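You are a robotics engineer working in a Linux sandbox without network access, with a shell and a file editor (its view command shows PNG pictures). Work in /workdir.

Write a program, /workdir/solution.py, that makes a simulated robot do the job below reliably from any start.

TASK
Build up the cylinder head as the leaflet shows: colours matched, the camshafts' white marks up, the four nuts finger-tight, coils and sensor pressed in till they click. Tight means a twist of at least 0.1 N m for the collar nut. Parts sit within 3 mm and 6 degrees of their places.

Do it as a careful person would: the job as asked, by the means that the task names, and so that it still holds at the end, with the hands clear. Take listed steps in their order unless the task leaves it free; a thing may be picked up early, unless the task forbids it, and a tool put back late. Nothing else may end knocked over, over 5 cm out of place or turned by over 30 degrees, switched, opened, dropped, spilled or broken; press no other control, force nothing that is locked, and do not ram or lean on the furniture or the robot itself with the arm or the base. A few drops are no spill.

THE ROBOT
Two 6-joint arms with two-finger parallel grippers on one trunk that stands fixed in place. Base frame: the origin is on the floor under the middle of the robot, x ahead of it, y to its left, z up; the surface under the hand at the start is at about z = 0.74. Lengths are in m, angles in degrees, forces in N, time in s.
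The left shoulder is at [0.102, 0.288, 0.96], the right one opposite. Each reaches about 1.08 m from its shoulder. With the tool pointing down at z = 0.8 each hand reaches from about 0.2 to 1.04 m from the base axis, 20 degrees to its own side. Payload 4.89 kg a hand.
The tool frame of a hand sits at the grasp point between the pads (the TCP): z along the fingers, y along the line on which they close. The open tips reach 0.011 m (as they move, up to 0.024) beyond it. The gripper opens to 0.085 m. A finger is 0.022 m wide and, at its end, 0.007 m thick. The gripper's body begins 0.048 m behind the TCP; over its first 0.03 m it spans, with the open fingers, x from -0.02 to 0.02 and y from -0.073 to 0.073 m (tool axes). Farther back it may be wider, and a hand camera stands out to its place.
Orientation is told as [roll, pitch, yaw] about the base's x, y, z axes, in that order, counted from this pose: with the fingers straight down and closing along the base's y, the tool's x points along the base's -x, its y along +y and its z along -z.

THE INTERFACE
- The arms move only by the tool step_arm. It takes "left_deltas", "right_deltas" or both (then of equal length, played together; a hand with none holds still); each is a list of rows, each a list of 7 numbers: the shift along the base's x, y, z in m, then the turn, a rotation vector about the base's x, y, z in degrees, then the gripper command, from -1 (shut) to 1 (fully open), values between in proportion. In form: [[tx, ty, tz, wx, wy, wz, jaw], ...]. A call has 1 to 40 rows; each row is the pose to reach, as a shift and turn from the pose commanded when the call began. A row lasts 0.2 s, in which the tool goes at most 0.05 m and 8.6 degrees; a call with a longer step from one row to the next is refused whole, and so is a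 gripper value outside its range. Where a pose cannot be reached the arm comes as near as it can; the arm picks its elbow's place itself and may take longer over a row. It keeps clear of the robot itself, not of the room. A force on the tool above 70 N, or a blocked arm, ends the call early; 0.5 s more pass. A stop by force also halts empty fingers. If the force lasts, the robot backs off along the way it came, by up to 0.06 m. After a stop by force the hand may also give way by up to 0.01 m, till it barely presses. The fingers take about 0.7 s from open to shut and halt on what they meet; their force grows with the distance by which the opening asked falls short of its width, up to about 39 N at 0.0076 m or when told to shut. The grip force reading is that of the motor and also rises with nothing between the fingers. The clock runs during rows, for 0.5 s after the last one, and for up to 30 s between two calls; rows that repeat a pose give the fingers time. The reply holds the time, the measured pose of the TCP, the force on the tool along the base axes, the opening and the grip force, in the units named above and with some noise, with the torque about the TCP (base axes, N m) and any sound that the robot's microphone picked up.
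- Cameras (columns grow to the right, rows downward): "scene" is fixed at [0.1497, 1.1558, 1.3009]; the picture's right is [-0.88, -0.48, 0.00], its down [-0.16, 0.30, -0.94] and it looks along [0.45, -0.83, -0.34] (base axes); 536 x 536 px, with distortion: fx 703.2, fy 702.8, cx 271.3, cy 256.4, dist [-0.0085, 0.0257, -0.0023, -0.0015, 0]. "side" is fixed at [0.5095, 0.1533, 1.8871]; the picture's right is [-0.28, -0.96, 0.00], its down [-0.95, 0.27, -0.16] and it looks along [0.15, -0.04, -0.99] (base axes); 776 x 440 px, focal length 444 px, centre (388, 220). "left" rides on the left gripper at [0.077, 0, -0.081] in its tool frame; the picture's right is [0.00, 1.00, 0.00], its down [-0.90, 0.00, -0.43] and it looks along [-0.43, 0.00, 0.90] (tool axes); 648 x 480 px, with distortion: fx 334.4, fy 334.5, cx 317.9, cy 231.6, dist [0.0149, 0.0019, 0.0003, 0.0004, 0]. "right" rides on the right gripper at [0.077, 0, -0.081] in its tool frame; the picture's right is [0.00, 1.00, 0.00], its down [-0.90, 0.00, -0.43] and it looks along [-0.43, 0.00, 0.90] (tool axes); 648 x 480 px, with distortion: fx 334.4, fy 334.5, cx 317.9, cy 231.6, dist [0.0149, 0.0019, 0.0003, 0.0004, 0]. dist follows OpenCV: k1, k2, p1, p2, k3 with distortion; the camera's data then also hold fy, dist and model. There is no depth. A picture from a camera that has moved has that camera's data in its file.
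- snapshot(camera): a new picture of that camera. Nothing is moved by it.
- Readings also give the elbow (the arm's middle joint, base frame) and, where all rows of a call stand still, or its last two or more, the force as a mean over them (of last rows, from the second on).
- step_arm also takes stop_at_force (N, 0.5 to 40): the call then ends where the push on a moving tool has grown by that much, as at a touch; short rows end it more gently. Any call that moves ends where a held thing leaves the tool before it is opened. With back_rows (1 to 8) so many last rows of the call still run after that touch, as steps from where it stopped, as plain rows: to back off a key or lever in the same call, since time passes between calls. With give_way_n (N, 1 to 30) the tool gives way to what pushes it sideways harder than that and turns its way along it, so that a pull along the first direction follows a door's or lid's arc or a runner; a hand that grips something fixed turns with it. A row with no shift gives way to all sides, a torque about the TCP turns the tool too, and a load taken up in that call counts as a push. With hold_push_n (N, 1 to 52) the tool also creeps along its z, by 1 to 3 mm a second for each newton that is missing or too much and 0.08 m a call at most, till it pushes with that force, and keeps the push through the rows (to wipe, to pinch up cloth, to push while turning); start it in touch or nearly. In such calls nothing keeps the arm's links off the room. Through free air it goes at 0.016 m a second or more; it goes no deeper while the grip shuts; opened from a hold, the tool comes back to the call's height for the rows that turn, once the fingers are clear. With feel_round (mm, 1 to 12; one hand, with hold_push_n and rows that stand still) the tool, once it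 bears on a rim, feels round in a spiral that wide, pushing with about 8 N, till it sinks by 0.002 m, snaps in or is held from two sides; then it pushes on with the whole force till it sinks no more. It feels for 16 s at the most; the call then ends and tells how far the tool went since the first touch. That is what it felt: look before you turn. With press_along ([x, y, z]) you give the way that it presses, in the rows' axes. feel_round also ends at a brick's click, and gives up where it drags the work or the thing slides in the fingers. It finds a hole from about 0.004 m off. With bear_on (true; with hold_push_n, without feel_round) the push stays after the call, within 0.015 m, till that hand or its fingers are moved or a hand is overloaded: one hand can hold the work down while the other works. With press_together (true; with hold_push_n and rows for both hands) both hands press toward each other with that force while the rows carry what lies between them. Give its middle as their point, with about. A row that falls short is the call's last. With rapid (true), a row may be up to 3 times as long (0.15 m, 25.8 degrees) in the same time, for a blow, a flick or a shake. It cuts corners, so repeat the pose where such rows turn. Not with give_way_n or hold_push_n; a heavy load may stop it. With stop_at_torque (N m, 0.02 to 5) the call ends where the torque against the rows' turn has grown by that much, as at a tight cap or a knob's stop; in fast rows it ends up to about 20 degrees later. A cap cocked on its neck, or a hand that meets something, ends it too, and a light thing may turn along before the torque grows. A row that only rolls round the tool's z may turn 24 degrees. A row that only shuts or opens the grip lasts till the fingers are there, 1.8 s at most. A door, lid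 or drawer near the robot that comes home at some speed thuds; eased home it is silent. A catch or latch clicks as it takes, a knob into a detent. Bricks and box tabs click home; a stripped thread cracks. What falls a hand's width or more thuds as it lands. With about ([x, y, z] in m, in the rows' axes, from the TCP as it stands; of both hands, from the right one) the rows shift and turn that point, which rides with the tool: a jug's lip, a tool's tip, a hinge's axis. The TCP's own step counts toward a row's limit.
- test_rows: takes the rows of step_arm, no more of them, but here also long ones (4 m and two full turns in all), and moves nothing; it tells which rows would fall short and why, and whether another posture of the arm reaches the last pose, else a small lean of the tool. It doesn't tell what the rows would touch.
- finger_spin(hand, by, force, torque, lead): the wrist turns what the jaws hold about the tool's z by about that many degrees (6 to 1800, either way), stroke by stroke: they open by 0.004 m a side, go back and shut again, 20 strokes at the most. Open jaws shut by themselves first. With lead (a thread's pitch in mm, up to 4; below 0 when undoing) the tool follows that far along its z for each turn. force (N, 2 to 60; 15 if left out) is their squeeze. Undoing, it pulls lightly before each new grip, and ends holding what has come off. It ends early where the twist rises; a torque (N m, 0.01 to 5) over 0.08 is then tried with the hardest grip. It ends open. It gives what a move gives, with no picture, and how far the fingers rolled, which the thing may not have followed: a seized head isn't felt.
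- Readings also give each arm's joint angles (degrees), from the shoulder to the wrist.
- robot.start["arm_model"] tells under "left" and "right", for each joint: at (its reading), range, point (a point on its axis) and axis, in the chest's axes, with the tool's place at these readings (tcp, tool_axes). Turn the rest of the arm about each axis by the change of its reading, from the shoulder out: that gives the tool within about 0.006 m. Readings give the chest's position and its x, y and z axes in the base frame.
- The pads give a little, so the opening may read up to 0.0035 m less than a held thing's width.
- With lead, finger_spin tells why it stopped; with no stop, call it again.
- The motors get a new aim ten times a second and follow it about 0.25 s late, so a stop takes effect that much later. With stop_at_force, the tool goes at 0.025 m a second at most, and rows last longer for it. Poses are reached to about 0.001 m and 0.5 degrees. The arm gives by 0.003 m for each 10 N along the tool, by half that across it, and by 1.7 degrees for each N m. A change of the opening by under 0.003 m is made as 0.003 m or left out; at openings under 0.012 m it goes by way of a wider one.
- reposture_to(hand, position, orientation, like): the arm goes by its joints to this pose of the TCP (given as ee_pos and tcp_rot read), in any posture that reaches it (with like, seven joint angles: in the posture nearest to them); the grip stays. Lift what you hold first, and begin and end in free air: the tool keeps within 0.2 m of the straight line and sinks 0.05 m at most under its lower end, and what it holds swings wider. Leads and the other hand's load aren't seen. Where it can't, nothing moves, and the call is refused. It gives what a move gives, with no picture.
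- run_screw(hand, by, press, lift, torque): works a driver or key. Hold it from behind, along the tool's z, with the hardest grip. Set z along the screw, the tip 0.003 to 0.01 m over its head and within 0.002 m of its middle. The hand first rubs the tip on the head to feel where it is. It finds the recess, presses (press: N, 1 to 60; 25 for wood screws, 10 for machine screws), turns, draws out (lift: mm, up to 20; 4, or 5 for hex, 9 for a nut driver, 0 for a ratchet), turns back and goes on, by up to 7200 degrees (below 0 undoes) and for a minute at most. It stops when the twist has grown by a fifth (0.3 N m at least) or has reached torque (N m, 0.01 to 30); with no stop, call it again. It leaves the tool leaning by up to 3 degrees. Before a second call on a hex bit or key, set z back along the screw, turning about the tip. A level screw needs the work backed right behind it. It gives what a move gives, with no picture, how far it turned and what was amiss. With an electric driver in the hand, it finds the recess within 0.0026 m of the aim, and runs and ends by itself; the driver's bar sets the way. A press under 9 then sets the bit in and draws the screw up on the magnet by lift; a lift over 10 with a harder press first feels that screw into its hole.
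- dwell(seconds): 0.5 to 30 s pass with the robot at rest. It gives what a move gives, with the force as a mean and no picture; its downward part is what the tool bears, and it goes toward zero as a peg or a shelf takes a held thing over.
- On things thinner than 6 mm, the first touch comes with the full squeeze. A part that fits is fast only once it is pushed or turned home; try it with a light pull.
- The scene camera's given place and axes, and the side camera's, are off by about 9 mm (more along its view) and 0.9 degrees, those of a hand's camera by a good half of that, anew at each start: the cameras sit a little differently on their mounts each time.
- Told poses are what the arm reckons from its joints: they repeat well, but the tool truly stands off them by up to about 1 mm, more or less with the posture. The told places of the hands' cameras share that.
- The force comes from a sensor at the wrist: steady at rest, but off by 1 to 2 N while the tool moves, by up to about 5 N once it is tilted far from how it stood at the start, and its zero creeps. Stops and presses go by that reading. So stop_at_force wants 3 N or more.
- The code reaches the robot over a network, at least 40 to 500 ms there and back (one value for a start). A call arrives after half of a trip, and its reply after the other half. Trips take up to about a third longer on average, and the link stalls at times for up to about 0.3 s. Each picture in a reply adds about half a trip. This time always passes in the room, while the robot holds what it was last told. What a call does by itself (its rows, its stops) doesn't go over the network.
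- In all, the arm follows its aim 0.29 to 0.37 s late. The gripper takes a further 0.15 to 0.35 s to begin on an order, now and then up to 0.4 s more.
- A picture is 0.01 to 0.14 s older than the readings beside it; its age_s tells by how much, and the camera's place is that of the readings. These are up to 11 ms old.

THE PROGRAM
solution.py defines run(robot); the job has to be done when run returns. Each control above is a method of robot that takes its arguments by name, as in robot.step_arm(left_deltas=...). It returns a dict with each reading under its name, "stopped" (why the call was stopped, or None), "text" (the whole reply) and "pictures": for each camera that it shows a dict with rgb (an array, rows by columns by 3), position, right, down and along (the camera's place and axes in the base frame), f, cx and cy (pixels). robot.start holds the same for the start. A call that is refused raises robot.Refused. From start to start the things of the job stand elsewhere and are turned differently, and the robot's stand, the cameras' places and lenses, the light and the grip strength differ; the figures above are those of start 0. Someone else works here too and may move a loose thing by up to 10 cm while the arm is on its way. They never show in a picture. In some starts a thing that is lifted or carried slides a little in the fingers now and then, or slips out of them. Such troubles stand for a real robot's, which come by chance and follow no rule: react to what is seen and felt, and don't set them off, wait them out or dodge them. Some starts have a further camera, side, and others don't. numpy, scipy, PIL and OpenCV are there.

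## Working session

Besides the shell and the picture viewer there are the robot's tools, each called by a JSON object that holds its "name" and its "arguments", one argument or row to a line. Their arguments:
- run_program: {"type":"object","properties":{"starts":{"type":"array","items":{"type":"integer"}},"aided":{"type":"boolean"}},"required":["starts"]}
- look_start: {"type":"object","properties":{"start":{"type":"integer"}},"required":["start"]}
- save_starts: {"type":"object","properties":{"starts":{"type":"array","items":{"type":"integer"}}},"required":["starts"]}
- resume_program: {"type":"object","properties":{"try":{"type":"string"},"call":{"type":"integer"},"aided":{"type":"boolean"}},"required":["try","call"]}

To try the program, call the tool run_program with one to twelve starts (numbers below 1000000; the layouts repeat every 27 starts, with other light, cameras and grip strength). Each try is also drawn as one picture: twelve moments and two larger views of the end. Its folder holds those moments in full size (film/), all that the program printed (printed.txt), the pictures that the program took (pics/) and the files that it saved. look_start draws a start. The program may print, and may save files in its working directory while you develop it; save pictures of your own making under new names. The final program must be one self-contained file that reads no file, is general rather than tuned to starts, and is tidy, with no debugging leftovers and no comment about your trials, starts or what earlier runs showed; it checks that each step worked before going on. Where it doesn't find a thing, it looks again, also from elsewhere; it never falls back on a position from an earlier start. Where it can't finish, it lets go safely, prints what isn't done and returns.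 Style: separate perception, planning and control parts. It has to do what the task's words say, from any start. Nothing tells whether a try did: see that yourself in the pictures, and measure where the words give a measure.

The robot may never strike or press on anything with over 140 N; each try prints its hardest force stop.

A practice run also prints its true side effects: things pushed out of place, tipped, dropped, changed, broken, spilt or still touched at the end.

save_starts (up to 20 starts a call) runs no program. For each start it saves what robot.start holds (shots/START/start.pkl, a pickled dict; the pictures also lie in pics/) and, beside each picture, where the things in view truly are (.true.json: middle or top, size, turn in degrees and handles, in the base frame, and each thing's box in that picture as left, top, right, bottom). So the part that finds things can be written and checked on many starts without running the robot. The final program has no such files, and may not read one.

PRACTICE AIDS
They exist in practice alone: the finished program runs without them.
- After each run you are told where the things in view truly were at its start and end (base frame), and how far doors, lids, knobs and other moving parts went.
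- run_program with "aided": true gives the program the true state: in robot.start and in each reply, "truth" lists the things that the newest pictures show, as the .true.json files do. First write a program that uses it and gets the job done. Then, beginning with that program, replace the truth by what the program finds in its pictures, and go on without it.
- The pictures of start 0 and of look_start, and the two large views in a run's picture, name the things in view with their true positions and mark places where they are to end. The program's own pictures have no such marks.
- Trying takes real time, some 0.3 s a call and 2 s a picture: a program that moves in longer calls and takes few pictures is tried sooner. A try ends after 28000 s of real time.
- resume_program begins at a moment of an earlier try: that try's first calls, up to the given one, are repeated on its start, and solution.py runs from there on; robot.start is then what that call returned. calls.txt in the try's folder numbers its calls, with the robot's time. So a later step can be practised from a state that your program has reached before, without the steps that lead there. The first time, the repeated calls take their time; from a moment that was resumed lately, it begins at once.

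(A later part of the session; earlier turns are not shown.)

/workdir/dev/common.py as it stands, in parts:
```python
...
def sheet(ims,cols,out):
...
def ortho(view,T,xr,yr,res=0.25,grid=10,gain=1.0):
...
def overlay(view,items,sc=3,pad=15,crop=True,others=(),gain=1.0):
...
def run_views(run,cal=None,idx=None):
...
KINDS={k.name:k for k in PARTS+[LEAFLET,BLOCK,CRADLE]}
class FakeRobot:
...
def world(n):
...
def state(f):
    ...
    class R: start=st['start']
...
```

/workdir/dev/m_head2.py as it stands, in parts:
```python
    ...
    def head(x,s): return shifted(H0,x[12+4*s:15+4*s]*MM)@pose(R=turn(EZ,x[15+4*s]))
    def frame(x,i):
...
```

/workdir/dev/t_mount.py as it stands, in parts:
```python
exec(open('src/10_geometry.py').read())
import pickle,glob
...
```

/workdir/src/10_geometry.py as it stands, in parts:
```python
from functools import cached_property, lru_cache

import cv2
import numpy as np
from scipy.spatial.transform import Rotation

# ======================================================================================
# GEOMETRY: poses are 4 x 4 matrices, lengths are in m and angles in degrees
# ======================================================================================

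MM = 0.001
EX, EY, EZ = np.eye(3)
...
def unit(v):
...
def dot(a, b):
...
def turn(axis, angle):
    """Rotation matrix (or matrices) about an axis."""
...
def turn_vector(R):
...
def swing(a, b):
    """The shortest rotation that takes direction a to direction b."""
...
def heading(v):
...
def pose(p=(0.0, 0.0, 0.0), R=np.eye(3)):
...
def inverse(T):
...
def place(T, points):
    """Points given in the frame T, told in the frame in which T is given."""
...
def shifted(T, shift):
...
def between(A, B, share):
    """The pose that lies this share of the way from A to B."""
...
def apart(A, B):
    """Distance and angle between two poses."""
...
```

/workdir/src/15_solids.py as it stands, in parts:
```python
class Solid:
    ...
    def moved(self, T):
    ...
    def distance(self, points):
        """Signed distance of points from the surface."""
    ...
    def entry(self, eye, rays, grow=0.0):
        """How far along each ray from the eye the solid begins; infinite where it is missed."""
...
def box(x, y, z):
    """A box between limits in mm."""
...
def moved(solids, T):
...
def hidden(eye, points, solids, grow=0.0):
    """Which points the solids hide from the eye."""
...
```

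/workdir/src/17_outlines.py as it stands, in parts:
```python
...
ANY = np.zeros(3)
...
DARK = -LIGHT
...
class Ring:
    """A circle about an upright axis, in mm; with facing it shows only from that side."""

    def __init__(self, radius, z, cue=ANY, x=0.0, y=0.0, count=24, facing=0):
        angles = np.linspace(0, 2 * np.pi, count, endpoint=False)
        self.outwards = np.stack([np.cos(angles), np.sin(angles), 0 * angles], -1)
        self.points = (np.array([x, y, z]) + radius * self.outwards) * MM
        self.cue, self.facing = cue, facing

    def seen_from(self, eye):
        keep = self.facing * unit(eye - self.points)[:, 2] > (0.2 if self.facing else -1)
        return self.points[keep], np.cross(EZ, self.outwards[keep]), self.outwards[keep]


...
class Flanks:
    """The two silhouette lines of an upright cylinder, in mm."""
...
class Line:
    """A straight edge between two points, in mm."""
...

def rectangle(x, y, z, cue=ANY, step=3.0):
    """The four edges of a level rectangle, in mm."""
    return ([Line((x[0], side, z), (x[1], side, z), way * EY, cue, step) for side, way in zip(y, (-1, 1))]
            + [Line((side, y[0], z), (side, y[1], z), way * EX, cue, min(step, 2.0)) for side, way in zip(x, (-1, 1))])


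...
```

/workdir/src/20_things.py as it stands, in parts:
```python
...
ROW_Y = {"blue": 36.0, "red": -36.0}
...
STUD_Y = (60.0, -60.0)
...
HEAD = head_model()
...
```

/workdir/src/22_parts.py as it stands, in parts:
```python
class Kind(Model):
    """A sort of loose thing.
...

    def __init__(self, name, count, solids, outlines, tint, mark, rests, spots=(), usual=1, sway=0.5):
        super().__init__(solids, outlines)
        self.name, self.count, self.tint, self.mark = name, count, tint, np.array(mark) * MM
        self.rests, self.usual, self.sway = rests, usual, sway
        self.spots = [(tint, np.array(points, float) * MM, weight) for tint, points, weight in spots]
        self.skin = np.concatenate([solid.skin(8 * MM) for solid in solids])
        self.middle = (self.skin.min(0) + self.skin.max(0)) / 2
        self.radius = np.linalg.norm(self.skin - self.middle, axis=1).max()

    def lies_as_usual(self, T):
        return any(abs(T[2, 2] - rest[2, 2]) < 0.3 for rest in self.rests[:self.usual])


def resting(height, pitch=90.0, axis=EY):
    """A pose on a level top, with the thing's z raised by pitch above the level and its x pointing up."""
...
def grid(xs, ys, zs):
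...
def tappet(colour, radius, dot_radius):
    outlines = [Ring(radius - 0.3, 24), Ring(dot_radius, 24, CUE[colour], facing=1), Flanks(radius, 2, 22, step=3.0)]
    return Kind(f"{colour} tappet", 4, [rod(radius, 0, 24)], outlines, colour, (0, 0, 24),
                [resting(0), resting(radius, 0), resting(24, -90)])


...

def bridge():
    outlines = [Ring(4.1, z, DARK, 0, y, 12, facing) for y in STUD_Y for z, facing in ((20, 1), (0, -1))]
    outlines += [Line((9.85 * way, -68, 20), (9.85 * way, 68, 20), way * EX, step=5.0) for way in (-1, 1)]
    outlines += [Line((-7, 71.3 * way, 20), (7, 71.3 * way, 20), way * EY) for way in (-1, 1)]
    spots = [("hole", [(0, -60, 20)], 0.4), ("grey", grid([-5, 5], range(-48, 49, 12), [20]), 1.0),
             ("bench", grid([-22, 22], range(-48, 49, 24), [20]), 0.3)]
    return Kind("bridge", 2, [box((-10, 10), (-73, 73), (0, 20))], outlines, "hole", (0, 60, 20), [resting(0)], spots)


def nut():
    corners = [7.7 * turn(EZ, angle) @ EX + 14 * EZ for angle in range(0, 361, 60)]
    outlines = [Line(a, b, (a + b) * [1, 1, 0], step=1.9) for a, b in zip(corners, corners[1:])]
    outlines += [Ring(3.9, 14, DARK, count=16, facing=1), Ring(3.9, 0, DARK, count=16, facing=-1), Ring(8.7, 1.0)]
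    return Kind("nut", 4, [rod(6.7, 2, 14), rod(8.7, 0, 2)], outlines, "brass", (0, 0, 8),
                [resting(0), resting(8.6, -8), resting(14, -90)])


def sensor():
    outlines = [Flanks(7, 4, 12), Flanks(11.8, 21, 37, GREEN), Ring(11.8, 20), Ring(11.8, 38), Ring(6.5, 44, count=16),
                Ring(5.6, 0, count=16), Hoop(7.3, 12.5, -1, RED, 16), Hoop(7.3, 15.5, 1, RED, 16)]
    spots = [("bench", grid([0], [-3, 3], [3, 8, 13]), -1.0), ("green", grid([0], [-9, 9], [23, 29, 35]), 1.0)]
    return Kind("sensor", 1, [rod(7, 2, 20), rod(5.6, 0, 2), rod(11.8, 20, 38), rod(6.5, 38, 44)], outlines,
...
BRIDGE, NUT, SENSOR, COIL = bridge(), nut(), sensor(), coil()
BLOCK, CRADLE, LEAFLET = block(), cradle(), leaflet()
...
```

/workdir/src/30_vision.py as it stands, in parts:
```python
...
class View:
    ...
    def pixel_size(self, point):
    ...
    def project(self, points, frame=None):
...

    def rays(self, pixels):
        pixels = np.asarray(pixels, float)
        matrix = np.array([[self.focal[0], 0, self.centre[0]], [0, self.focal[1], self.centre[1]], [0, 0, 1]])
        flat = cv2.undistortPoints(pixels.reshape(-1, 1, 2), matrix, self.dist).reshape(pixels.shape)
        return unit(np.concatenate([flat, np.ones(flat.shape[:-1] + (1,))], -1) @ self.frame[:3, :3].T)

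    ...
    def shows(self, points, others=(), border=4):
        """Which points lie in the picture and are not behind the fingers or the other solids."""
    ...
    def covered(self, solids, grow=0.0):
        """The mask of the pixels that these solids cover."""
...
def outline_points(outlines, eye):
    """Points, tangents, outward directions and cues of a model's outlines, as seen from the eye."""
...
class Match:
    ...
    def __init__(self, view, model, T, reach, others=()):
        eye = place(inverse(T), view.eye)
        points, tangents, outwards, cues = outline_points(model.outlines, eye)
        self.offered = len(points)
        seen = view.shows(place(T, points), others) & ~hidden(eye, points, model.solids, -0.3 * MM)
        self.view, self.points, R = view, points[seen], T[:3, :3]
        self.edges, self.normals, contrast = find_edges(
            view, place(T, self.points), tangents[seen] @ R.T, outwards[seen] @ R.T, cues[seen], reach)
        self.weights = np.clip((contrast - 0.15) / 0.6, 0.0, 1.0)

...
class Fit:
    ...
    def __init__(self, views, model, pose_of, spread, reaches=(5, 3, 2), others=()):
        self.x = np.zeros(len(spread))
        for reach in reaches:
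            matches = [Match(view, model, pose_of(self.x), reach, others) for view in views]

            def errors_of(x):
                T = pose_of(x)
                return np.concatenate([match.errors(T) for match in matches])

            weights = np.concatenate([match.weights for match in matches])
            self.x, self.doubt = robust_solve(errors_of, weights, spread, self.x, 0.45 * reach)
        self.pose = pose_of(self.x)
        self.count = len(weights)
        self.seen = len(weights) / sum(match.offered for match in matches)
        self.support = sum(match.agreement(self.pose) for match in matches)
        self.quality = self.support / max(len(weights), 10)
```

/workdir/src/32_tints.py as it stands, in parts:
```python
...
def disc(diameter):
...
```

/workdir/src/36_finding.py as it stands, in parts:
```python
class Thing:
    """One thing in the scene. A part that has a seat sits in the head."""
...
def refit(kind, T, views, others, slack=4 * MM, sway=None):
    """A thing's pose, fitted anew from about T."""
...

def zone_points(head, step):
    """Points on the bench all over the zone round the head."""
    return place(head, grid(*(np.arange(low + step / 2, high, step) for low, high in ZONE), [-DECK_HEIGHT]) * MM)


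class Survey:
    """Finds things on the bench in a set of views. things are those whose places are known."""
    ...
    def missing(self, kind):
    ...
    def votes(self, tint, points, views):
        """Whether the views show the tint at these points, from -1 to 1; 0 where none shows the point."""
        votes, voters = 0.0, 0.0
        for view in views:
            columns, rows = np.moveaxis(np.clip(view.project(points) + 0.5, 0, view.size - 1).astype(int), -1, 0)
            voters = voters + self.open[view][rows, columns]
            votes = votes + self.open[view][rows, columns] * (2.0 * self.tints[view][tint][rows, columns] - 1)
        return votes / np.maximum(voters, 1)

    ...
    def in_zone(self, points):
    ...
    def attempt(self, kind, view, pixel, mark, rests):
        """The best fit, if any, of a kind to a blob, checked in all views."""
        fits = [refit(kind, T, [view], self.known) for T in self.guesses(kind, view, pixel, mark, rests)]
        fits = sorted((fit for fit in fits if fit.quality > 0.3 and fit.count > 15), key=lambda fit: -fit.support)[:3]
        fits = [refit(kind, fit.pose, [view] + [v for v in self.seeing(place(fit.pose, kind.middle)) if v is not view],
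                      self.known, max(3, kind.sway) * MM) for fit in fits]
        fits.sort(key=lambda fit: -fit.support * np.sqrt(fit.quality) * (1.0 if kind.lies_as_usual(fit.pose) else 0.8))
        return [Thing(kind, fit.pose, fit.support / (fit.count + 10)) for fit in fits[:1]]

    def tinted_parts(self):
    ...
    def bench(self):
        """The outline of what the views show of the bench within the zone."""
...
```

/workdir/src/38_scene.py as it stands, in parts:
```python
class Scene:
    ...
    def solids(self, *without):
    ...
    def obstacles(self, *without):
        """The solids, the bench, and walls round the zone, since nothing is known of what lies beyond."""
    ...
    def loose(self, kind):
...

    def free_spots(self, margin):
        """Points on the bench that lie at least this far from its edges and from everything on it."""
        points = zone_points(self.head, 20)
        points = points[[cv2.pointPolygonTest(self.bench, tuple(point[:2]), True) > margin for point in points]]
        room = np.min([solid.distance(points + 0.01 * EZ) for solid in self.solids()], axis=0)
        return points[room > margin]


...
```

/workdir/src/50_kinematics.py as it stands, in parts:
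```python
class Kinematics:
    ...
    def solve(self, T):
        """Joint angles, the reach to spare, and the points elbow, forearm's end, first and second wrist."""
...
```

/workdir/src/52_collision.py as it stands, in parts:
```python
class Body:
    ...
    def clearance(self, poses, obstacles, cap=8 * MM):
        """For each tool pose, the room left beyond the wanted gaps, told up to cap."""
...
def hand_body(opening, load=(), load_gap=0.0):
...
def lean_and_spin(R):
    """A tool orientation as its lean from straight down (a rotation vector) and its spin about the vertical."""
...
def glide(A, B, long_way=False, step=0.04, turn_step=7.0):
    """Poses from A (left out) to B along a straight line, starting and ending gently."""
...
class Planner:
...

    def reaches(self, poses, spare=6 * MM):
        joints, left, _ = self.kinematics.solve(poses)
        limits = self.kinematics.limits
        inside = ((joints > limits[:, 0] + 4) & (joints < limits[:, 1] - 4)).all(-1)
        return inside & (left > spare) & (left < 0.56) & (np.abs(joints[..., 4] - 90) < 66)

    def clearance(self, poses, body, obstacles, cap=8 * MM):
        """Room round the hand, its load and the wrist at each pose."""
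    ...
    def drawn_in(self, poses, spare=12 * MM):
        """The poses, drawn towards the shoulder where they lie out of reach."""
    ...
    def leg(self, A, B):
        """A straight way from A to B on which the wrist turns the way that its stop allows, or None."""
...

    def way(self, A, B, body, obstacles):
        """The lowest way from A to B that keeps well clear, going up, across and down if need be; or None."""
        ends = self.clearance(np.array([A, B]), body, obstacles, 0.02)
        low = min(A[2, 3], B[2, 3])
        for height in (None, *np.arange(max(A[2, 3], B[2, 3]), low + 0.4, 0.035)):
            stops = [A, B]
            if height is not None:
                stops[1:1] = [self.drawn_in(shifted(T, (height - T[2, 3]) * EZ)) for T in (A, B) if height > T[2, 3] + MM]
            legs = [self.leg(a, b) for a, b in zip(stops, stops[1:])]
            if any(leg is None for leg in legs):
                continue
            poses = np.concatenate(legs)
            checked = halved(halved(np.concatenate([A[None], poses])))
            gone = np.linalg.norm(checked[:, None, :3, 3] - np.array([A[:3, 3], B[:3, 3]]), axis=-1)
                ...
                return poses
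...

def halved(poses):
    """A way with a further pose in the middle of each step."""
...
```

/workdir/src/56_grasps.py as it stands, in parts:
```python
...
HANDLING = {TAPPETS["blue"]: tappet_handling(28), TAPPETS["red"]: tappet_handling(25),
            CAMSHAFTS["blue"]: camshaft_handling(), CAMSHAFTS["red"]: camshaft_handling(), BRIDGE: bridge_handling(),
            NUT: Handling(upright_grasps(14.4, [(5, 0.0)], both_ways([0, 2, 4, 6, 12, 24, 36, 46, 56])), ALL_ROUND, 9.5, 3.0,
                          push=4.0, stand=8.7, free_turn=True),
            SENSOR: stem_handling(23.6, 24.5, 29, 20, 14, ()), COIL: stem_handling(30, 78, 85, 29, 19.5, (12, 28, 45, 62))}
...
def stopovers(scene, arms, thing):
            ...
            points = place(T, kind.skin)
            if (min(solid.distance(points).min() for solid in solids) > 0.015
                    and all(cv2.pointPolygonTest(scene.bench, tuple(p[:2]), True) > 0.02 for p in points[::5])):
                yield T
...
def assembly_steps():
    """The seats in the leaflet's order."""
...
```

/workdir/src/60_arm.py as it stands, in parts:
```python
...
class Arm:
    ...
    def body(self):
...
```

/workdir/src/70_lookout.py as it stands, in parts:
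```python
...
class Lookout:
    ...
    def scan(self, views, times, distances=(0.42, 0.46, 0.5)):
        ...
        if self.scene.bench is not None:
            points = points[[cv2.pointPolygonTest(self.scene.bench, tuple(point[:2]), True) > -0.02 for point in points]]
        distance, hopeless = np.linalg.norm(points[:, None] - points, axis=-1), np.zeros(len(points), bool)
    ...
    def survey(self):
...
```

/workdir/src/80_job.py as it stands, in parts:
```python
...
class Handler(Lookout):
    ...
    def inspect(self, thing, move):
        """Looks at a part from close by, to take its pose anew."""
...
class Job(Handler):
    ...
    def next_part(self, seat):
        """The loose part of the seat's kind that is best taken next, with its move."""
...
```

```bash
cd /workdir && cat > /tmp/v.py <<'E'
exec(open('dev/common.py').read())
vs=run_views('runs/014_start33'); c=[]
for v in vs:
    for k,T,s in v.rec['things']:
        if k=='bridge' and not s:
            p=place(T,[0,0,0.01]); d=np.linalg.norm(v.eye-p); e=unit(place(inverse(T),v.eye))
            if v.shows(place(T,np.array([[0,0.07,0.01],[0,-0.07,0.01]])),moved(HEAD.solids,v.rec['head'])).all(): c.append((abs(e[0])/d,v.index,T))
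c.sort(key=lambda a:-a[0]); ims=[]
for _,i,T in c[:3]:
    side=np.sign(place(inverse(T),vs[i].eye)[0])
    ims.append(ortho(vs[i],T@pose([side*0.01,0,0],np.array([side*EY,EZ,side*EX]).T),(-85,85),(-15,45),0.2,10,1.4))
sheet(ims,1,'pics/a.png')
E
python3 /tmp/v.py
cat > /tmp/w.py <<'E'
exec(open('dev/common.py').read())
sc,arms=state('runs/014_start31/state_bluetappet2.pkl'); a=arms[0]
print(a.kinematics.solve(a.aim)[:2], a.kinematics.tool_length,a.kinematics.upper,a.kinematics.fore,a.kinematics.wrist_link,a.kinematics.offset,a.kinematics.limits)
obs=sc.obstacles(); print(a.planner.clearance(a.aim[None],a.body(),obs,0.02),a.planner.clearance(a.aim[None],hand_body(0.085),obs,0.02))
for h in (0.01,0.02,0.035,0.07,0.1,0.2):
    T=a.planner.drawn_in(shifted(a.aim,h*EZ)); print(h,(T[:3,3]-a.aim[:3,3])*1000,a.planner.clearance(T[None],hand_body(0.085),obs,0.02)*1000)
E
python3 /tmp/w.py
```

```text
(array([ 20.41,  71.17,  16.23,  87.25,  90.69, -69.78]), np.float64(0.00814910191207896)) 0.24205026000201038 0.4249569645064854 0.3919629263356267 0.09998095795606075 -0.13401410012580414 [[-170.  170.]
 [ -95.  112.]
 [   2.  164.]
 [ -66.  273.]
 [-170.  170.]
 [-175.  175.]]
[0.01] [0.02]
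0.01 [-5.62  3.08 10.  ] [20.]
0.02 [-7.64  4.19 20.  ] [20.]
0.035 [-10.88   5.97  35.  ] [20.]
0.07 [-19.41  10.66  70.  ] [20.]
0.1 [-27.78  15.25 100.  ] [20.]
0.2 [-62.31  34.22 200.  ] [20.]
```

View /workdir/pics/a.png

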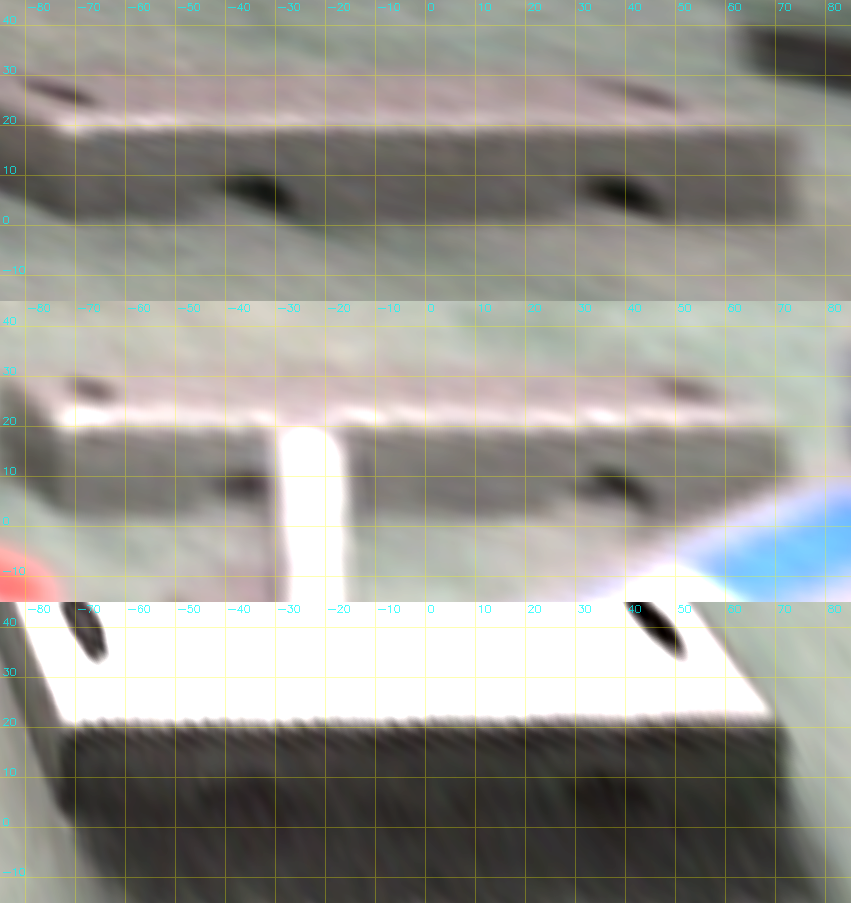

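```bash
cd /workdir && cat > /tmp/w.py <<'E'
exec(open('dev/common.py').read())
sc,arms=state('runs/014_start31/state_bluetappet2.pkl'); a=arms[0]
job=Job.__new__(Job); job.scene,job.arms,job.all_arms,job.active,job.unknown=sc,arms,arms,a,[]
th,m=job.next_part(assembly_steps()[1]); print(th.middle,m.arm.side,m.cost)
def travel(arm,T,*w,**k):
    A=arm.aim; print(arm.side,T[:3,3],arm.kinematics.solve(T)[:2],lean_and_spin(T),lean_and_spin(A))
    for lw in (0,1):
        P=arm.planner.drawn_in(glide(A,T,lw),0.008); j=arm.kinematics.solve(P)[0]; print(j[:,5].round(), np.abs(np.diff(j,axis=0)).max())
        print((arm.planner.clearance(P,hand_body(0.085),job.obstacles(arm),0.02)*1000).round())
    sys.exit()
job.travel=travel; job.inspect(th,m)
E
python3 /tmp/w.py
```

```text
[0.65 0.15 0.75] right 0.5099864652032167
right [0.69 0.15 0.85] (array([31.05, 68.46, 23.59, 79.99, 82.83, -9.72]), np.float64(0.017190396525999962)) (array([ 0., 14.,  0.]), np.float64(39.99999999999999)) (array([ 0.01, -0.03,  0.  ]), np.float64(-45.02997378284005))
[-20. -18. -16. -13. -11.  -8.  -5.  -3.  -0.   1.   3.   4.   5.   5.   5.   4.   4.   3.   2.   0.  -1.  -3.  -5.  -7.  -9. -10.] 13.053757343568655
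[  20.   20.   20.   20.   20.   20.   20.   20.   20.   20.   20.   20.   20.   20.   20.   20.   20.   -1.  -41.  -68.  -97. -105. -111. -113. -136. -142.]
[ -16.   -8.    1.   10.   19.   28.   38.   47.   56.   66.   75.   84.   93.  103.  112.  121.  130.  138.  147.  156.  164.  172. -180. -171. -163. -156. -148. -140. -133. -125. -118. -110. -103.
  -96.  -89.  -81.  -74.  -67.  -61.  -54.  -47.  -40.  -33.  -26.  -20.  -13.  -10.] 351.8075490943803
[  20.   20.   20.   20.   20.   20.   20.   20.   20.   20.   20.   20.   20.   20.   20.   20.   20.   20.   20.   20.   20.   20.   20.   20.   20.   20.   20.   20.   20.   20.   20.   14.   -8.
  -29.  -50.  -67.  -74.  -95. -101. -105. -108. -111. -113. -113. -128. -140. -142.]
```

```bash
cd /workdir && cat > /tmp/w.py <<'E'
exec(open('dev/common.py').read())
sc,arms=state('runs/014_start31/state_bluetappet2.pkl'); a=arms[0]
job=Job.__new__(Job); job.scene,job.arms,job.all_arms,job.active,job.unknown=sc,arms,arms,a,[]
A,B=a.aim,a.parking; P=a.planner; obs=job.obstacles(a); body=a.body()
print(P.clearance(np.array([A,B]),body,obs,0.02),sc.missing(LEAFLET))
for h in np.arange(B[2,3],A[2,3]+0.4,0.035):
    stops=[A]+[P.drawn_in(shifted(T,(h-T[2,3])*EZ)) for T in (A,B) if h>T[2,3]+MM]+[B]
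    legs=[P.leg(x,y) for x,y in zip(stops,stops[1:])]; print(h,[l is not None for l in legs],stops[1][:3,3])
    if all(l is not None for l in legs): print((P.clearance(np.concatenate(legs),body,obs,0.02)*1000).round()[:14])
E
python3 /tmp/w.py
```

```text
[0.01 0.02] 0
1.18 [True, True] [0.73 0.05 1.18]
[14. 20. 20. 20. 20. 20. 20. 20. 20. 20. 20. 20. 20. 20.]
1.2149999999999999 [True, True, True] [0.71 0.06 1.21]
[14. 20. 20. 20. 20. 20. 20. 20. 20. 20. 20. 20. 20. 20.]
1.2499999999999998 [True, True, True] [0.69 0.08 1.25]
[14. 20. 20. 20. 20. 20. 20. 20. 20. 20. 20. 20. 20. 20.]
```

```bash
cd /workdir && cat > dev/ed.py <<'E'
def sub(f,a,b,n=1):
    f='/workdir/src/'+f if '/' not in f else f
    s=open(f).read(); assert s.count(a)>=1,(f,a); open(f,'w').write(s.replace(a,b) if n==0 else s.replace(a,b,n))
def cut(f,start,end,new):
    f='/workdir/src/'+f if '/' not in f else f
    s=open(f).read(); i=s.index(start); j=s.index(end,i+1) if end else len(s); open(f,'w').write(s[:i]+new+s[j:])
E
python3 - <<'E'
exec(open('dev/ed.py').read())
sub('10_geometry.py','''from functools import cached_property, lru_cache

import cv2
import numpy as np
from scipy.spatial.transform import Rotation
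''','''from functools import cached_property, lru_cache
from itertools import product

import cv2
import numpy as np
from scipy.ndimage import maximum_filter, minimum_filter, uniform_filter1d
from scipy.sparse import csr_matrix
from scipy.sparse.csgraph import dijkstra
from scipy.spatial.transform import Rotation
''')
s=open('src/15_solids.py').read().rstrip('\n')+'''


class Relief:
    """The height of the solids' tops over a level grid between two corners."""

    def __init__(self, solids, low, high, cell, grow=0.0):
        self.low, self.cell = low[:2], cell
        self.heights = np.zeros(np.ceil((high - low)[:2] / cell).astype(int) + 1)
        for solid in solids:
            first, last = self.cells(solid.bounds + [[-grow - cell], [grow + cell]]).T
            x, y = np.meshgrid(np.arange(first[0], first[1] + 1), np.arange(last[0], last[1] + 1), indexing="ij")
            eye = solid.frame[:3, 3] * [1, 1, 0] + 500 * EZ
            rays = np.stack([self.low[0] + x * cell, self.low[1] + y * cell, 0 * x], -1) - eye
            self.heights[x, y] = np.maximum(self.heights[x, y], eye[2] * (1 - solid.entry(eye, rays, grow)))

    def cells(self, points):
        return np.clip(np.round((points[..., :2] - self.low) / self.cell), 0, np.array(self.heights.shape) - 1).astype(int)

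    def under(self, points):
        cells = self.cells(points)
        return self.heights[cells[..., 0], cells[..., 1]]

    def bearing(self, places, shape):
        """How high a shape, given as points, rests with its origin over each of these places."""
        shape = shape[np.argsort(shape[:, 2])]
        steps = np.round(shape[:, :2] / self.cell).astype(int)
        steps, lowest = np.unique(steps, axis=0, return_index=True)
        rim = np.abs(steps).max()
        padded = np.pad(self.heights, rim, mode="edge")
        strides = np.array([padded.shape[1], 1])
        cells, result = (self.cells(places) + rim) @ strides, np.full(places.shape[:-1], -np.inf)
        for step, height in zip(steps @ strides, shape[lowest, 2]):
            np.maximum(result, padded.take(cells + step) - height, out=result)
        return result


'''
open('src/15_solids.py','w').write(s)
cut('52_collision.py','    def way(self','def halved','''    def column(self, T, height):
        """Poses from T up to this height, as straight up as the reach allows."""
        if height < T[2, 3] + MM:
            return T[None]
        spare = min(12 * MM, self.kinematics.solve(T)[1])
        return np.concatenate([T[None], self.drawn_in(glide(T, shifted(T, (height - T[2, 3]) * EZ)), spare)])

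    def keeps_clear(self, poses, body, obstacles, room):
        """Whether a way leaves this much room, or near its ends as much as there is."""
        poses = halved(halved(poses))
        clearances = self.clearance(poses, body, obstacles, 0.02)
        gone = np.linalg.norm(poses[:, None, :3, 3] - poses[[0, -1], :3, 3], axis=-1)
        wanted = np.min(clearances[[0, -1]] - 1.5 * MM + np.maximum(gone - 0.04, 0) / 6, axis=1)
        return (clearances >= np.minimum(wanted, room)).all()

    def way(self, A, B, body, obstacles):
        """The lowest way from A to B that keeps clear, going up, across and down if need be; or None."""
        low, high = sorted([A[2, 3], B[2, 3]])
        for room, height in product((0.012, 0.0), (low, *np.arange(high, max(low + 0.4, high + 0.1), 0.035))):
            up, down = self.column(A, height), self.column(B, height)
            across = self.leg(up[-1], down[-1])
            if across is not None:
                poses = np.concatenate([up, across, down[-2::-1]]) if len(down) > 1 else np.concatenate([up, across])
                if self.keeps_clear(poses, body, obstacles, room):
                    return poses[1:]
        return None


''')
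open('src/53_carrying.py','w').write('''def carrying_turns(A, B, long_way):
    """Tool orientations from A's to B's that turn the load about the vertical and tip it no more than needed."""
    tip = swing(A[:3, :3] @ B[2, :3], EZ)
    yaw = heading(B[:3, :3] @ A[:3, :3].T @ tip.T @ EX)
    yaw -= 360.0 * np.sign(yaw) * long_way
    shares = np.linspace(0, 1, int(np.hypot(yaw, np.linalg.norm(turn_vector(tip))) / 10) + 2)
    return turn(EZ, shares * yaw) @ Rotation.from_rotvec(np.outer(shares, turn_vector(tip)), degrees=True).as_matrix() @ A[:3, :3]


def cheapest_path(heights, risks, wrists, first, last, step):
    """The cheapest path between two nodes of a lattice of orientations and places, as indices; or None."""
    nodes = np.arange(heights.size).reshape(heights.shape)
    edges = []
    for turning, x, y in product((0, 1), (-1, 0, 1), (-1, 0, 1)):
        a = nodes[:len(nodes) - turning, 1:-1, 1:-1].ravel()
        b = a + (turning * nodes.shape[1] + x) * nodes.shape[2] + y
        length = step * np.linalg.norm([turning, x, y]) + np.abs(heights.take(a) - heights.take(b)) + 1e-6
        cost = length * (risks.take(a) + risks.take(b))
        edges.append(np.array([cost, a, b])[:, np.isfinite(cost) & (np.abs(wrists.take(a) - wrists.take(b)) < 60)])
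    cost, a, b = np.concatenate(edges, axis=1)
    graph = csr_matrix((cost, (a.astype(int), b.astype(int))), shape=(nodes.size,) * 2)
    _, before = dijkstra(graph, indices=nodes[first], return_predecessors=True)
    path = [nodes[last]]
    while before[path[-1]] >= 0:
        path.append(before[path[-1]])
    return np.unravel_index(path[::-1], nodes.shape) if len(path) > 1 else None


def low_way(arm, A, B, thing, hold, scene, obstacles):
    """A way to carry a part from tool pose A to B close over the bench, so that it can't fall far; or None."""
    step, gap, body = 10 * MM, 10 * MM, arm.body()
    middle = place(inverse(hold), thing.kind.middle)
    shape, load = body.points.reshape(-1, 3) - middle, place(inverse(hold), thing.kind.skin) - middle
    ends = np.array([place(A, middle), place(B, middle)])
    low, high = ends.min(0) - 0.16, ends.max(0) + 0.16
    places = np.stack(np.meshgrid(*(np.arange(low[i], high[i], step) for i in (0, 1)), [0.0], indexing="ij"), -1)[:, :, 0]
    first, last = (tuple(np.round((end - low)[:2] / step).astype(int)) for end in ends)
    relief = Relief(scene.obstacles(thing), low - 0.15, high + 0.15, step / 2, gap)
    ground = Relief(scene.obstacles(thing), low, high, step / 2).under(places)
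    hazards = 4.0 * (maximum_filter(ground, 3) > scene.level + 3 * MM) + np.clip(0.06 - scene.to_edge(places), 0, 0.1) * 400
    for long_way in (False, True):
        turns = carrying_turns(A, B, long_way)
        heights = np.array([relief.bearing(places, shape @ R.T) for R in turns]) + MM
        falls = heights + (turns[:, 2] @ load.T).min(1)[:, None, None] - minimum_filter(ground, 3)
        poses = pose(places + heights[..., None] * EZ - (turns @ middle)[:, None, None], turns[:, None, None])
        usable = arm.planner.reaches(poses, 2 * MM, 1.0)
        usable[0][first] = usable[-1][last] = True
        risks = np.where(usable, 1 + falls / 0.015 + hazards, np.inf)
        path = cheapest_path(heights, risks, arm.kinematics.solve(poses)[0][..., 5], (0, *first), (-1, *last), step)
        if path is not None:
            points = uniform_filter1d(places[path[1:]], 3, axis=0, mode="nearest")
            points[[0, -1]] = ends
            points[:, 2] = maximum_filter(heights[path], 3)
            points[[0, -1], 2] = np.maximum(points[[0, -1], 2], ends[:, 2])
            stops = np.concatenate([A[None], pose(points - turns[path[0]] @ middle, turns[path[0]]), B[None]])
            way = arm.planner.drawn_in(in_rows(stops, 0.016, 7.0), MM)
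            if arm.planner.keeps_clear(np.concatenate([A[None], way]), body, obstacles, 0.0):
                return way
    return None


def in_rows(stops, step, turn_step):
    """A way through these poses, the first left out, in even rows of at most this length and turn."""
    sizes = [max(np.divide(apart(a, b), (step, turn_step))) + 1e-6 for a, b in zip(stops, stops[1:])]
    marks = np.r_[0, np.cumsum(sizes)]
    rows = np.interp(np.linspace(0, marks[-1], int(marks[-1]) + 2)[1:], marks, np.arange(len(stops)))
    return np.array([between(stops[i], stops[i + 1], row - i) for row in rows for i in [min(int(row), len(stops) - 2)]])


''')
sub('52_collision.py','''    def reaches(self, poses, spare=6 * MM):''','''    def reaches(self, poses, spare=6 * MM, margin=4.0):''')
sub('52_collision.py','(joints > limits[:, 0] + 4) & (joints < limits[:, 1] - 4)','(joints > limits[:, 0] + margin) & (joints < limits[:, 1] - margin)')
sub('38_scene.py','''        points = points[[cv2.pointPolygonTest(self.bench, tuple(point[:2]), True) > margin for point in points]]
''','''        points = points[self.to_edge(points) > margin]
''')
sub('38_scene.py','''    def free_spots(''','''    def to_edge(self, points):
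        """How far inside the bench's outline these points lie."""
        corners = self.bench[:, 0]
        inwards = unit(np.roll(corners, -1, axis=0) - corners)[:, ::-1] * [-1, 1]
        return dot(points[..., None, :2] - corners, inwards).min(-1)

    def free_spots(''')
sub('56_grasps.py','''            if (min(solid.distance(points).min() for solid in solids) > 0.015
                    and all(cv2.pointPolygonTest(scene.bench, tuple(p[:2]), True) > 0.02 for p in points[::5])):''','''            if min(solid.distance(points).min() for solid in solids) > 0.015 and scene.to_edge(points).min() > 0.02:''')
sub('70_lookout.py','''points[[cv2.pointPolygonTest(self.scene.bench, tuple(point[:2]), True) > -0.02 for point in points]]''','''points[self.scene.to_edge(points) > -0.02]''')
E
(python3 dev/mk_worlds.py 0 1 2 3 4 5 7 8 9 14 > /tmp/a.txt 2>&1 & python3 dev/mk_worlds.py 16 17 18 19 22 24 25 26 > /tmp/b.txt 2>&1; wait); grep -h -v 'MISS \[\]' /tmp/a.txt /tmp/b.txt; python3 -c "
import pickle
pickle.dump({n:pickle.load(open(f'/tmp/w{n}.pkl','rb')) for n in range(27)},open('dev/worlds.pkl','wb'))"
cat > dev/t_carry.py <<'E'
exec(open('dev/common.py').read())
ims=[]
for n in map(int,sys.argv[1:]):
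    sc,arms=world(n); job=Job.__new__(Job); job.scene,job.arms,job.all_arms,job.active,job.unknown=sc,arms,arms,None,[]
    for a in arms: a.pose=a.aim=a.parking
    im=np.full((520,760,3),255,np.uint8); c=sc.head[:3,3]; f=lambda P:np.int32(np.stack([380-(P[:,1]-c[1])*700,300-(P[:,0]-c[0])*700],-1))
    cv2.polylines(im,[f(sc.bench[:,0])],True,(0,150,0),1)
    for s in sc.solids(): cv2.polylines(im,[cv2.convexHull(f(s.corners()))],True,(150,150,150),1)
    out=[]
    for seat in assembly_steps():
        for k in range(3):
            if not sc.loose(seat.kind): break
            try: th,m=job.next_part(seat)
            except Trouble: out.append(seat.name+' NONE'); sc.things.remove(sc.loose(seat.kind)[0]); break
            final=np.linalg.norm(m.goal[:3,3]-(sc.head@seat.pose)[:3,3])<1e-3; a=m.arm
            hold=inverse(th.pose)@m.take; a.load=tuple(moved(th.kind.solids,inverse(m.hold))); a.opening=a.asked=m.width
            A=shifted(m.take,0.01*EZ); B=shifted(m.goal@m.hold,(HANDLING[th.kind].entry+0.008 if final else 0.012)*EZ); t0=time.time()
            w=low_way(a,A,B,th,m.hold,sc,job.obstacles(a,th))
            if w is None: out.append(seat.name+' noway')
            else:
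                P=place(w@inverse(m.hold),th.kind.middle[None])[:,0]; low=place(w@inverse(m.hold),th.kind.skin)[...,2].min(1)-sc.level
                for p,h in zip(f(P),low): cv2.circle(im,tuple(p),2,(0,0,255) if h<0.02 else (0,180,0) if h<0.05 else (255,140,0) if h<0.1 else (255,0,0),-1)
                out.append(f'{len(w)}/{time.time()-t0:.1f}')
            a.load=(); th.pose=m.goal
            if final: th.seat=seat; break
    print(n,*out); ims.append(im)
sheet(ims,2,'pics/a.png')
E
python3 dev/t_carry.py 2 5
```

```text
2 22/0.1 30/0.1 34/0.1 41/0.1 18/0.1 21/0.1 28/0.1 30/0.1 39/0.1 29/0.1 39/0.1 22/0.1 22/0.1 32/0.1 15/0.1 36/0.2 16/0.1 33/0.1 17/0.1 38/0.2 45/0.3 53/0.7 28/0.2
5 21/0.1 27/0.1 23/0.1 36/0.1 23/0.1 23/0.1 20/0.1 34/0.1 28/0.1 37/0.1 21/0.1 29/0.1 33/0.1 24/0.1 34/0.1 37/0.1 59/0.4 31/0.2 34/0.2 40/0.3
```

View /workdir/pics/a.png

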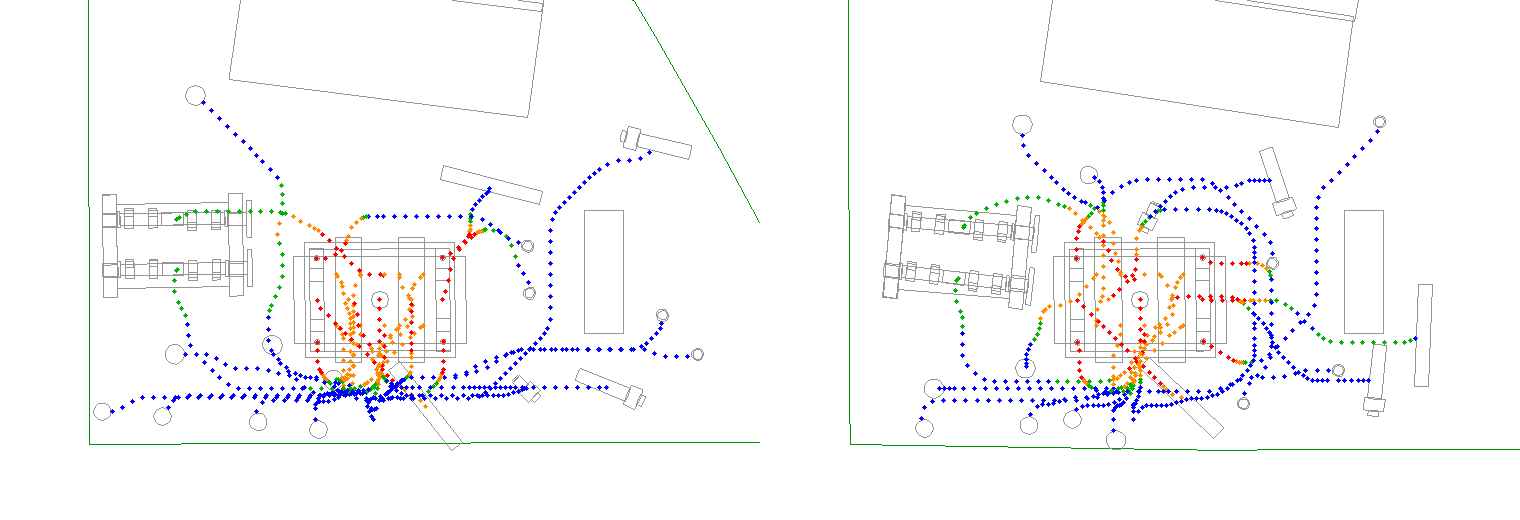

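```bash
cd /workdir && python3 - <<'E'
exec(open('dev/ed.py').read())
sub('53_carrying.py','''    hazards = 4.0 * (maximum_filter(ground, 3) > scene.level + 3 * MM) + np.clip(0.06 - scene.to_edge(places), 0, 0.1) * 400
''','''    clutter = 4.0 * (maximum_filter(ground, 3) > scene.level + 3 * MM)
    brink = 1 + np.exp(np.clip(0.09 - scene.to_edge(places), -1, 0.12) / 0.03)
''')
sub('53_carrying.py','1 + falls / 0.015 + hazards','1 + clutter + brink * falls / 0.015')
# outlines that face one way
sub('17_outlines.py','''def rectangle(''','''class Face:
    """Outlines that count only when the face with this normal is turned well towards the eye."""

    def __init__(self, normal, outlines):
        self.normal, self.outlines, self.cue = normal, outlines, ANY

    def seen_from(self, eye):
        pieces = zip(*(outline.seen_from(eye) for outline in self.outlines))
        return [np.concatenate(column)[:None if unit(eye) @ self.normal > 0.6 else 0] for column in pieces]


def rectangle(''')
cut('22_parts.py','def bridge():','def nut():','''def bridge():
    def edge(x, z, stretches):
        return [Line((x, a, z), (x, b, z), (x, 0, z - 10), step=5.0) for a, b in stretches]

    top, feet = [(-68, 68)], [(-70, -48), (-24, 24), (48, 70)]
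    outlines = [Ring(4.1, z, DARK, 0, y, 12, facing) for y in STUD_Y for z, facing in ((20, 1), (0, -1))]
    underside = [Line((-8, y, 0), (8, y, 0), EY) for y in (-71.3, -45.5, -26.5, 26.5, 45.5, 71.3)]
    for way in (-1, 1):
        x = 9.85 * way
        outlines += edge(x, 20, top) + [Line((-7, 71.3 * way, 20), (7, 71.3 * way, 20), way * EY)]
        underside += edge(x, 0, feet)
        arches = [[(x, y + 9.5 * np.cos(a), 9.5 * np.sin(a)) for a in np.linspace(0, np.pi, 5)] for y in ROW_Y.values()]
        side = [Line(a, b, EZ) for arch in arches for a, b in zip(arch, arch[1:])]
        outlines.append(Face(way * EX, side + edge(x, 0, feet)))
    spots = [("hole", [(0, -60, 20)], 0.4), ("grey", grid([-5, 5], range(-48, 49, 12), [20]), 1.0),
             ("bench", grid([-22, 22], range(-48, 49, 24), [20]), 0.3)]
    return Kind("bridge", 2, [box((-10, 10), (-73, 73), (0, 20))], outlines + [Face(-EZ, underside)], "hole", (0, 60, 20),
                [resting(0), resting(10, 0), resting(20, -90)], spots, axis=EY)


''')
sub('22_parts.py','spots=(), usual=1, sway=0.5):','spots=(), usual=1, sway=0.5, axis=EZ):')
sub('22_parts.py','self.rests, self.usual, self.sway = rests, usual, sway','self.rests, self.usual, self.sway, self.axis = rests, usual, sway, axis')
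sub('22_parts.py','''    def lies_as_usual(''','''    def mistakable(self, T):
        """The poses in which the part fills about the same room as at T."""
        turns = turn(EY, [90, 180, 270] if self.axis is EY else [180])
        return T @ pose(self.middle) @ pose(R=turns) @ pose(-self.middle)

    def lies_as_usual(''')
sub('22_parts.py','''Flanks(radius, 2, 22, step=3.0)]
''','''Flanks(radius, 2, 22, step=3.0),
                Face(-EZ, [Ring(radius - 0.3, 0)]), Rims(radius - 0.3, 0)]
''')
sub('22_parts.py','''                Face(-EZ, [Ring(radius - 0.3, 0)]), Rims(radius - 0.3, 0)]''','''                Ring(radius - 0.3, 0, facing=-1, least=-0.55)]''')
sub('17_outlines.py','count=24, facing=0):','count=24, facing=0, least=0.2):')
sub('17_outlines.py','self.cue, self.facing = cue, facing','self.cue, self.facing, self.least = cue, facing, least')
sub('17_outlines.py','> (0.2 if self.facing else -1)','> (self.least if self.facing else -1)')
sub('30_vision.py','''        self.quality = self.support / max(len(weights), 10)
''','''        self.quality = self.support / max(self.count, 10)
        self.merit = self.support - 0.25 * self.count
''')
sub('30_vision.py','''        self.seen = len(weights) / sum(match.offered for match in matches)
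''','')
sub('30_vision.py','''        self.offered = len(points)
''','')
sub('36_finding.py','''        fits.sort(key=lambda fit: -fit.support * np.sqrt(fit.quality) * (1.0 if kind.lies_as_usual(fit.pose) else 0.8))
        return [Thing(kind, fit.pose, fit.support / (fit.count + 10)) for fit in fits[:1]]
''','''        return [likeliest(kind, fits)] if fits else []
''')
sub('36_finding.py','''def zone_points(''','''def likeliest(kind, fits):
    """The thing that the best of these fits stands for."""
    fit = max(fits, key=lambda fit: fit.merit * (1.0 if kind.lies_as_usual(fit.pose) else 0.8))
    return Thing(kind, fit.pose, fit.support / (fit.count + 10))


def zone_points(''')
open('src/37_fallen.py','w').write('''def sphere_points(count):
    heights = np.linspace(-1, 1, 2 * count + 1)[1::2]
    angles = np.arange(count) * np.pi * (3 - np.sqrt(5))
    return np.stack([np.cos(angles) * np.sqrt(1 - heights ** 2), np.sin(angles) * np.sqrt(1 - heights ** 2), heights], -1)


SIGHTS = sphere_points(160)


@lru_cache(maxsize=None)
def silhouettes(kind):
    """For each of the SIGHTS, points on a kind's outlines, and points a little farther along them."""
    result = []
    for eye in kind.middle + 0.3 * SIGHTS:
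        points, tangents, _, _ = outline_points(kind.outlines, eye)
        seen = np.flatnonzero(~hidden(eye, points, kind.solids, -0.3 * MM))
        seen = seen[np.linspace(0, len(seen) - 1, 32).astype(int)]
        result.append(np.concatenate([points[seen], points[seen] + MM * tangents[seen]]))
    return np.array(result)


class EdgeMap:
    """How much more than elsewhere a view shows edges of each direction round each pixel."""

    BINS = 8

    def __init__(self, view, tolerance):
        image = np.sqrt(view.rgb + 10)
        across, down = (cv2.Sobel(image, -1, dx, 1 - dx, scale=0.25) for dx in (1, 0))
        slopes = np.array([np.linalg.norm(down * np.cos(a) - across * np.sin(a), axis=-1)
                           for a in np.arange(self.BINS) * np.pi / self.BINS], np.float32)
        edges = np.clip((slopes - 0.15) / 0.6, 0, 1) * (slopes > 0.9 * slopes.max(0)) * ~view.covered(view.screens, MM)
        near = [cv2.GaussianBlur(cv2.dilate(edge, disc(tolerance)), (0, 0), tolerance / 2) for edge in edges]
        self.view, self.maps = view, np.array([edge - 0.7 * cv2.GaussianBlur(edge, (0, 0), 4 * tolerance) for edge in near])
        self.maps[:, [0, -1]] = self.maps[:, :, [0, -1]] = 0

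    def scores(self, kind, poses):
        """How well the edges agree with a part at each of these poses."""
        eyes = np.einsum("ni,nij->nj", self.view.eye - poses[:, :3, 3], poses[:, :3, :3]) - kind.middle
        pixels = self.view.project(place(poses, silhouettes(kind)[np.argmax(eyes @ SIGHTS.T, axis=1)]))
        pixels, onward = np.split(pixels, 2, axis=1)
        bins = np.round(heading(onward - pixels) * self.BINS / 180).astype(int) % self.BINS
        return self.maps[(bins, *self.view.cells(pixels))].mean(1)


class Dragnet:
    """Finds a part however it has come to rest, by trying it out on whatever is not bare bench."""

    def __init__(self, survey, near, radius):
        self.survey, step = survey, 4 * MM
        self.views = sorted(survey.views, key=lambda view: -view.shows(near[None], (), 40)[0])[:8]
        self.edges = [EdgeMap(view, 2.5 * MM / view.pixel_size(near)) for view in self.views]
        self.relief = Relief(survey.known, near - radius - 0.12, near + radius + 0.12, step, -2 * MM)
        self.relief.heights = np.maximum(self.relief.heights + 2 * MM, survey.level)
        marks = np.arange(-radius, radius, step)
        places = near * [1, 1, 0] + grid(marks, marks, [0])
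        self.places = places[(np.linalg.norm(places - near * [1, 1, 0], axis=1) < radius) & survey.in_zone(places)]
        self.places = self.places[self.relief.under(self.places) < survey.level + 0.13]

    def tinted(self, tint, points, grow=0.0):
        """In how many views the tint shows within a distance of each point; for a negative one, all round it."""
        count = 0
        for view in self.views:
            mask = np.uint8(self.survey.tints[view][tint] & ~view.covered(view.screens))
            kernel = disc(2 * abs(grow) / view.pixel_size(self.places.mean(0) + self.survey.level * EZ))
            mask = (cv2.dilate if grow > 0 else cv2.erode)(mask, kernel)
            mask[[0, -1]] = mask[:, [0, -1]] = 0
            count = count + mask[view.cells(view.project(points))]
        return count

    def resting_poses(self, kind):
        """The poses in which the part could lie: in any way if it is short, else tipped as its supports make it."""
        columns = self.places[:, None] + (self.relief.under(self.places)[:, None, None] + np.arange(5, 50, 8)[:, None] * MM) * EZ
        possible = self.tinted("bench", columns, -3 * MM) == 0
        banded = kind.tint != "hole" and kind.radius > 0.022
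        if banded:
            possible &= self.tinted(kind.tint, columns, np.linalg.norm(kind.mark - kind.middle) + 8 * MM) > 0
        places, shape = self.places[possible.any(1)], kind.skin - kind.middle
        step = np.degrees(5 * MM / kind.radius)
        lying, poses = swing(kind.axis, EX), []
        for yaw in np.arange(0, 180 if kind is BRIDGE else 360, step) if len(places) else ():
            tilts = np.linspace(-90, 90, 9) if kind.radius < 0.03 else np.linspace(-16, 16, 33) * min(step * 0.75, 4)
            turns = turn(EZ, yaw) @ turn(EY, tilts) @ lying
            heights = np.array([self.relief.bearing(places, shape @ R.T) for R in turns])
            lowest = heights <= heights.min(0) + (9 * MM if kind.radius < 0.03 else 1e-6)
            chosen, spots = np.nonzero(lowest)
            if kind.radius < 0.03:
                heights = np.minimum(heights, heights.min(0) + 2 * MM)
            poses.append(pose(places[spots] + heights[lowest][:, None] * EZ - turns[chosen] @ kind.middle, turns[chosen]))
        poses = np.concatenate(poses + [np.zeros((0, 4, 4))])
        spine = kind.middle + np.outer([-0.7, 0, 0.7], kind.axis) * np.abs(shape @ kind.axis).max()
        poses = poses[(self.tinted("bench", place(poses, spine), -3 * MM) == 0).all(1)]
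        return poses[self.tinted(kind.tint, place(poses, kind.mark[None])[:, 0], 4 * MM) > 0] if banded else poses

    def candidates(self, kind, further=()):
        """The best fits of a part, from the most promising of its resting poses and from some further ones."""
        poses = self.resting_poses(kind)
        scores = np.concatenate([sum(edges.scores(kind, batch) for edges in self.edges)
                                 for batch in np.array_split(poses, len(poses) // 4000 + 1)])
        ends = place(poses, kind.middle + np.outer([-1, 1], kind.axis) * kind.radius)
        starts = list(further)
        while len(starts) < 24 + len(further) and scores.max(initial=0) > 0:
            starts.append(poses[np.argmax(scores)])
            scores[np.linalg.norm(ends - ends[np.argmax(scores)], axis=-1).max(1) < 9 * MM] = 0
        fits = sorted((self.fitted(kind, T) for T in starts), key=lambda fit: -fit.merit)[:4]
        fits = [self.fitted(kind, T) for fit in fits for T in (fit.pose, *kind.mistakable(fit.pose))]
        fits = [fit for fit in fits if not sunk(kind, fit.pose, self.survey.known, self.survey.level)]
        self.fits, self.count = fits, len(poses)  #dev
        return [likeliest(kind, fits)] if fits else []

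    def fitted(self, kind, T):
        return refit(kind, T, self.views, self.survey.known, 4 * MM, 6.0)


def sunk(kind, T, solids, level):
    """Whether a pose is impossible, since the part's core would lie in the bench."""
    return place(T, kind.skin)[:, 2].min() < level - 6 * MM


''')
sub('30_vision.py','''    def rays(self''','''    def cells(self, pixels):
        """The rows and columns of these pixels, kept within the picture."""
        return tuple(np.moveaxis(np.clip(pixels + 0.5, 0, self.size - 1).astype(int), -1, 0)[::-1])

    def rays(self''')
sub('36_finding.py','''            columns, rows = np.moveaxis(np.clip(view.project(points) + 0.5, 0, view.size - 1).astype(int), -1, 0)
            voters = voters + self.open[view][rows, columns]
            votes = votes + self.open[view][rows, columns] * (2.0 * self.tints[view][tint][rows, columns] - 1)
''','''            cells = view.cells(view.project(points))
            voters = voters + self.open[view][cells]
            votes = votes + self.open[view][cells] * (2.0 * self.tints[view][tint][cells] - 1)
''')
E
cat > /tmp/w.py <<'E'
exec(open('dev/common.py').read())
ims=[]
for run,idx,name,near in (('014_start32',[43,44],'red tappet',[0.68,0.04,0.8]),('014_start29',[66,70],'blue camshaft',[0.85,0.1,0.77])):
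    vs=run_views('runs/'+run,idx=idx); r=vs[0].rec; th=[Thing(KINDS[k],T) for k,T,s in r['things']]; t0=time.time()
    S=Survey(vs,r['head'],th); D=Dragnet(S,np.array(near),0.16); c=D.candidates(KINDS[name])
    print(time.time()-t0,D.count,[(t.middle*1000,t.pose[2,:3],t.quality) for t in c]); print([(place(f.pose,KINDS[name].middle)*1000).round().tolist()+[round(f.quality,2),round(f.merit)] for f in D.fits])
    ims+=[overlay(v,[(t.kind,t.pose) for t in c],4,25) for v in vs]
sheet(ims,4,'pics/a.png')
E
python3 /tmp/w.py
```

```text
Traceback (most recent call last):
  File "/tmp/w.py", line 5, in <module>
    S=Survey(vs,r['head'],th); D=Dragnet(S,np.array(near),0.16); c=D.candidates(KINDS[name])
                                 ~~~~~~~^^^^^^^^^^^^^^^^^^^^^^^
  File "<string>", line 1089, in __init__
  File "<string>", line 1089, in <lambda>
TypeError: The numpy boolean negative, the `-` operator, is not supported, use the `~` operator or the logical_not function instead.
```

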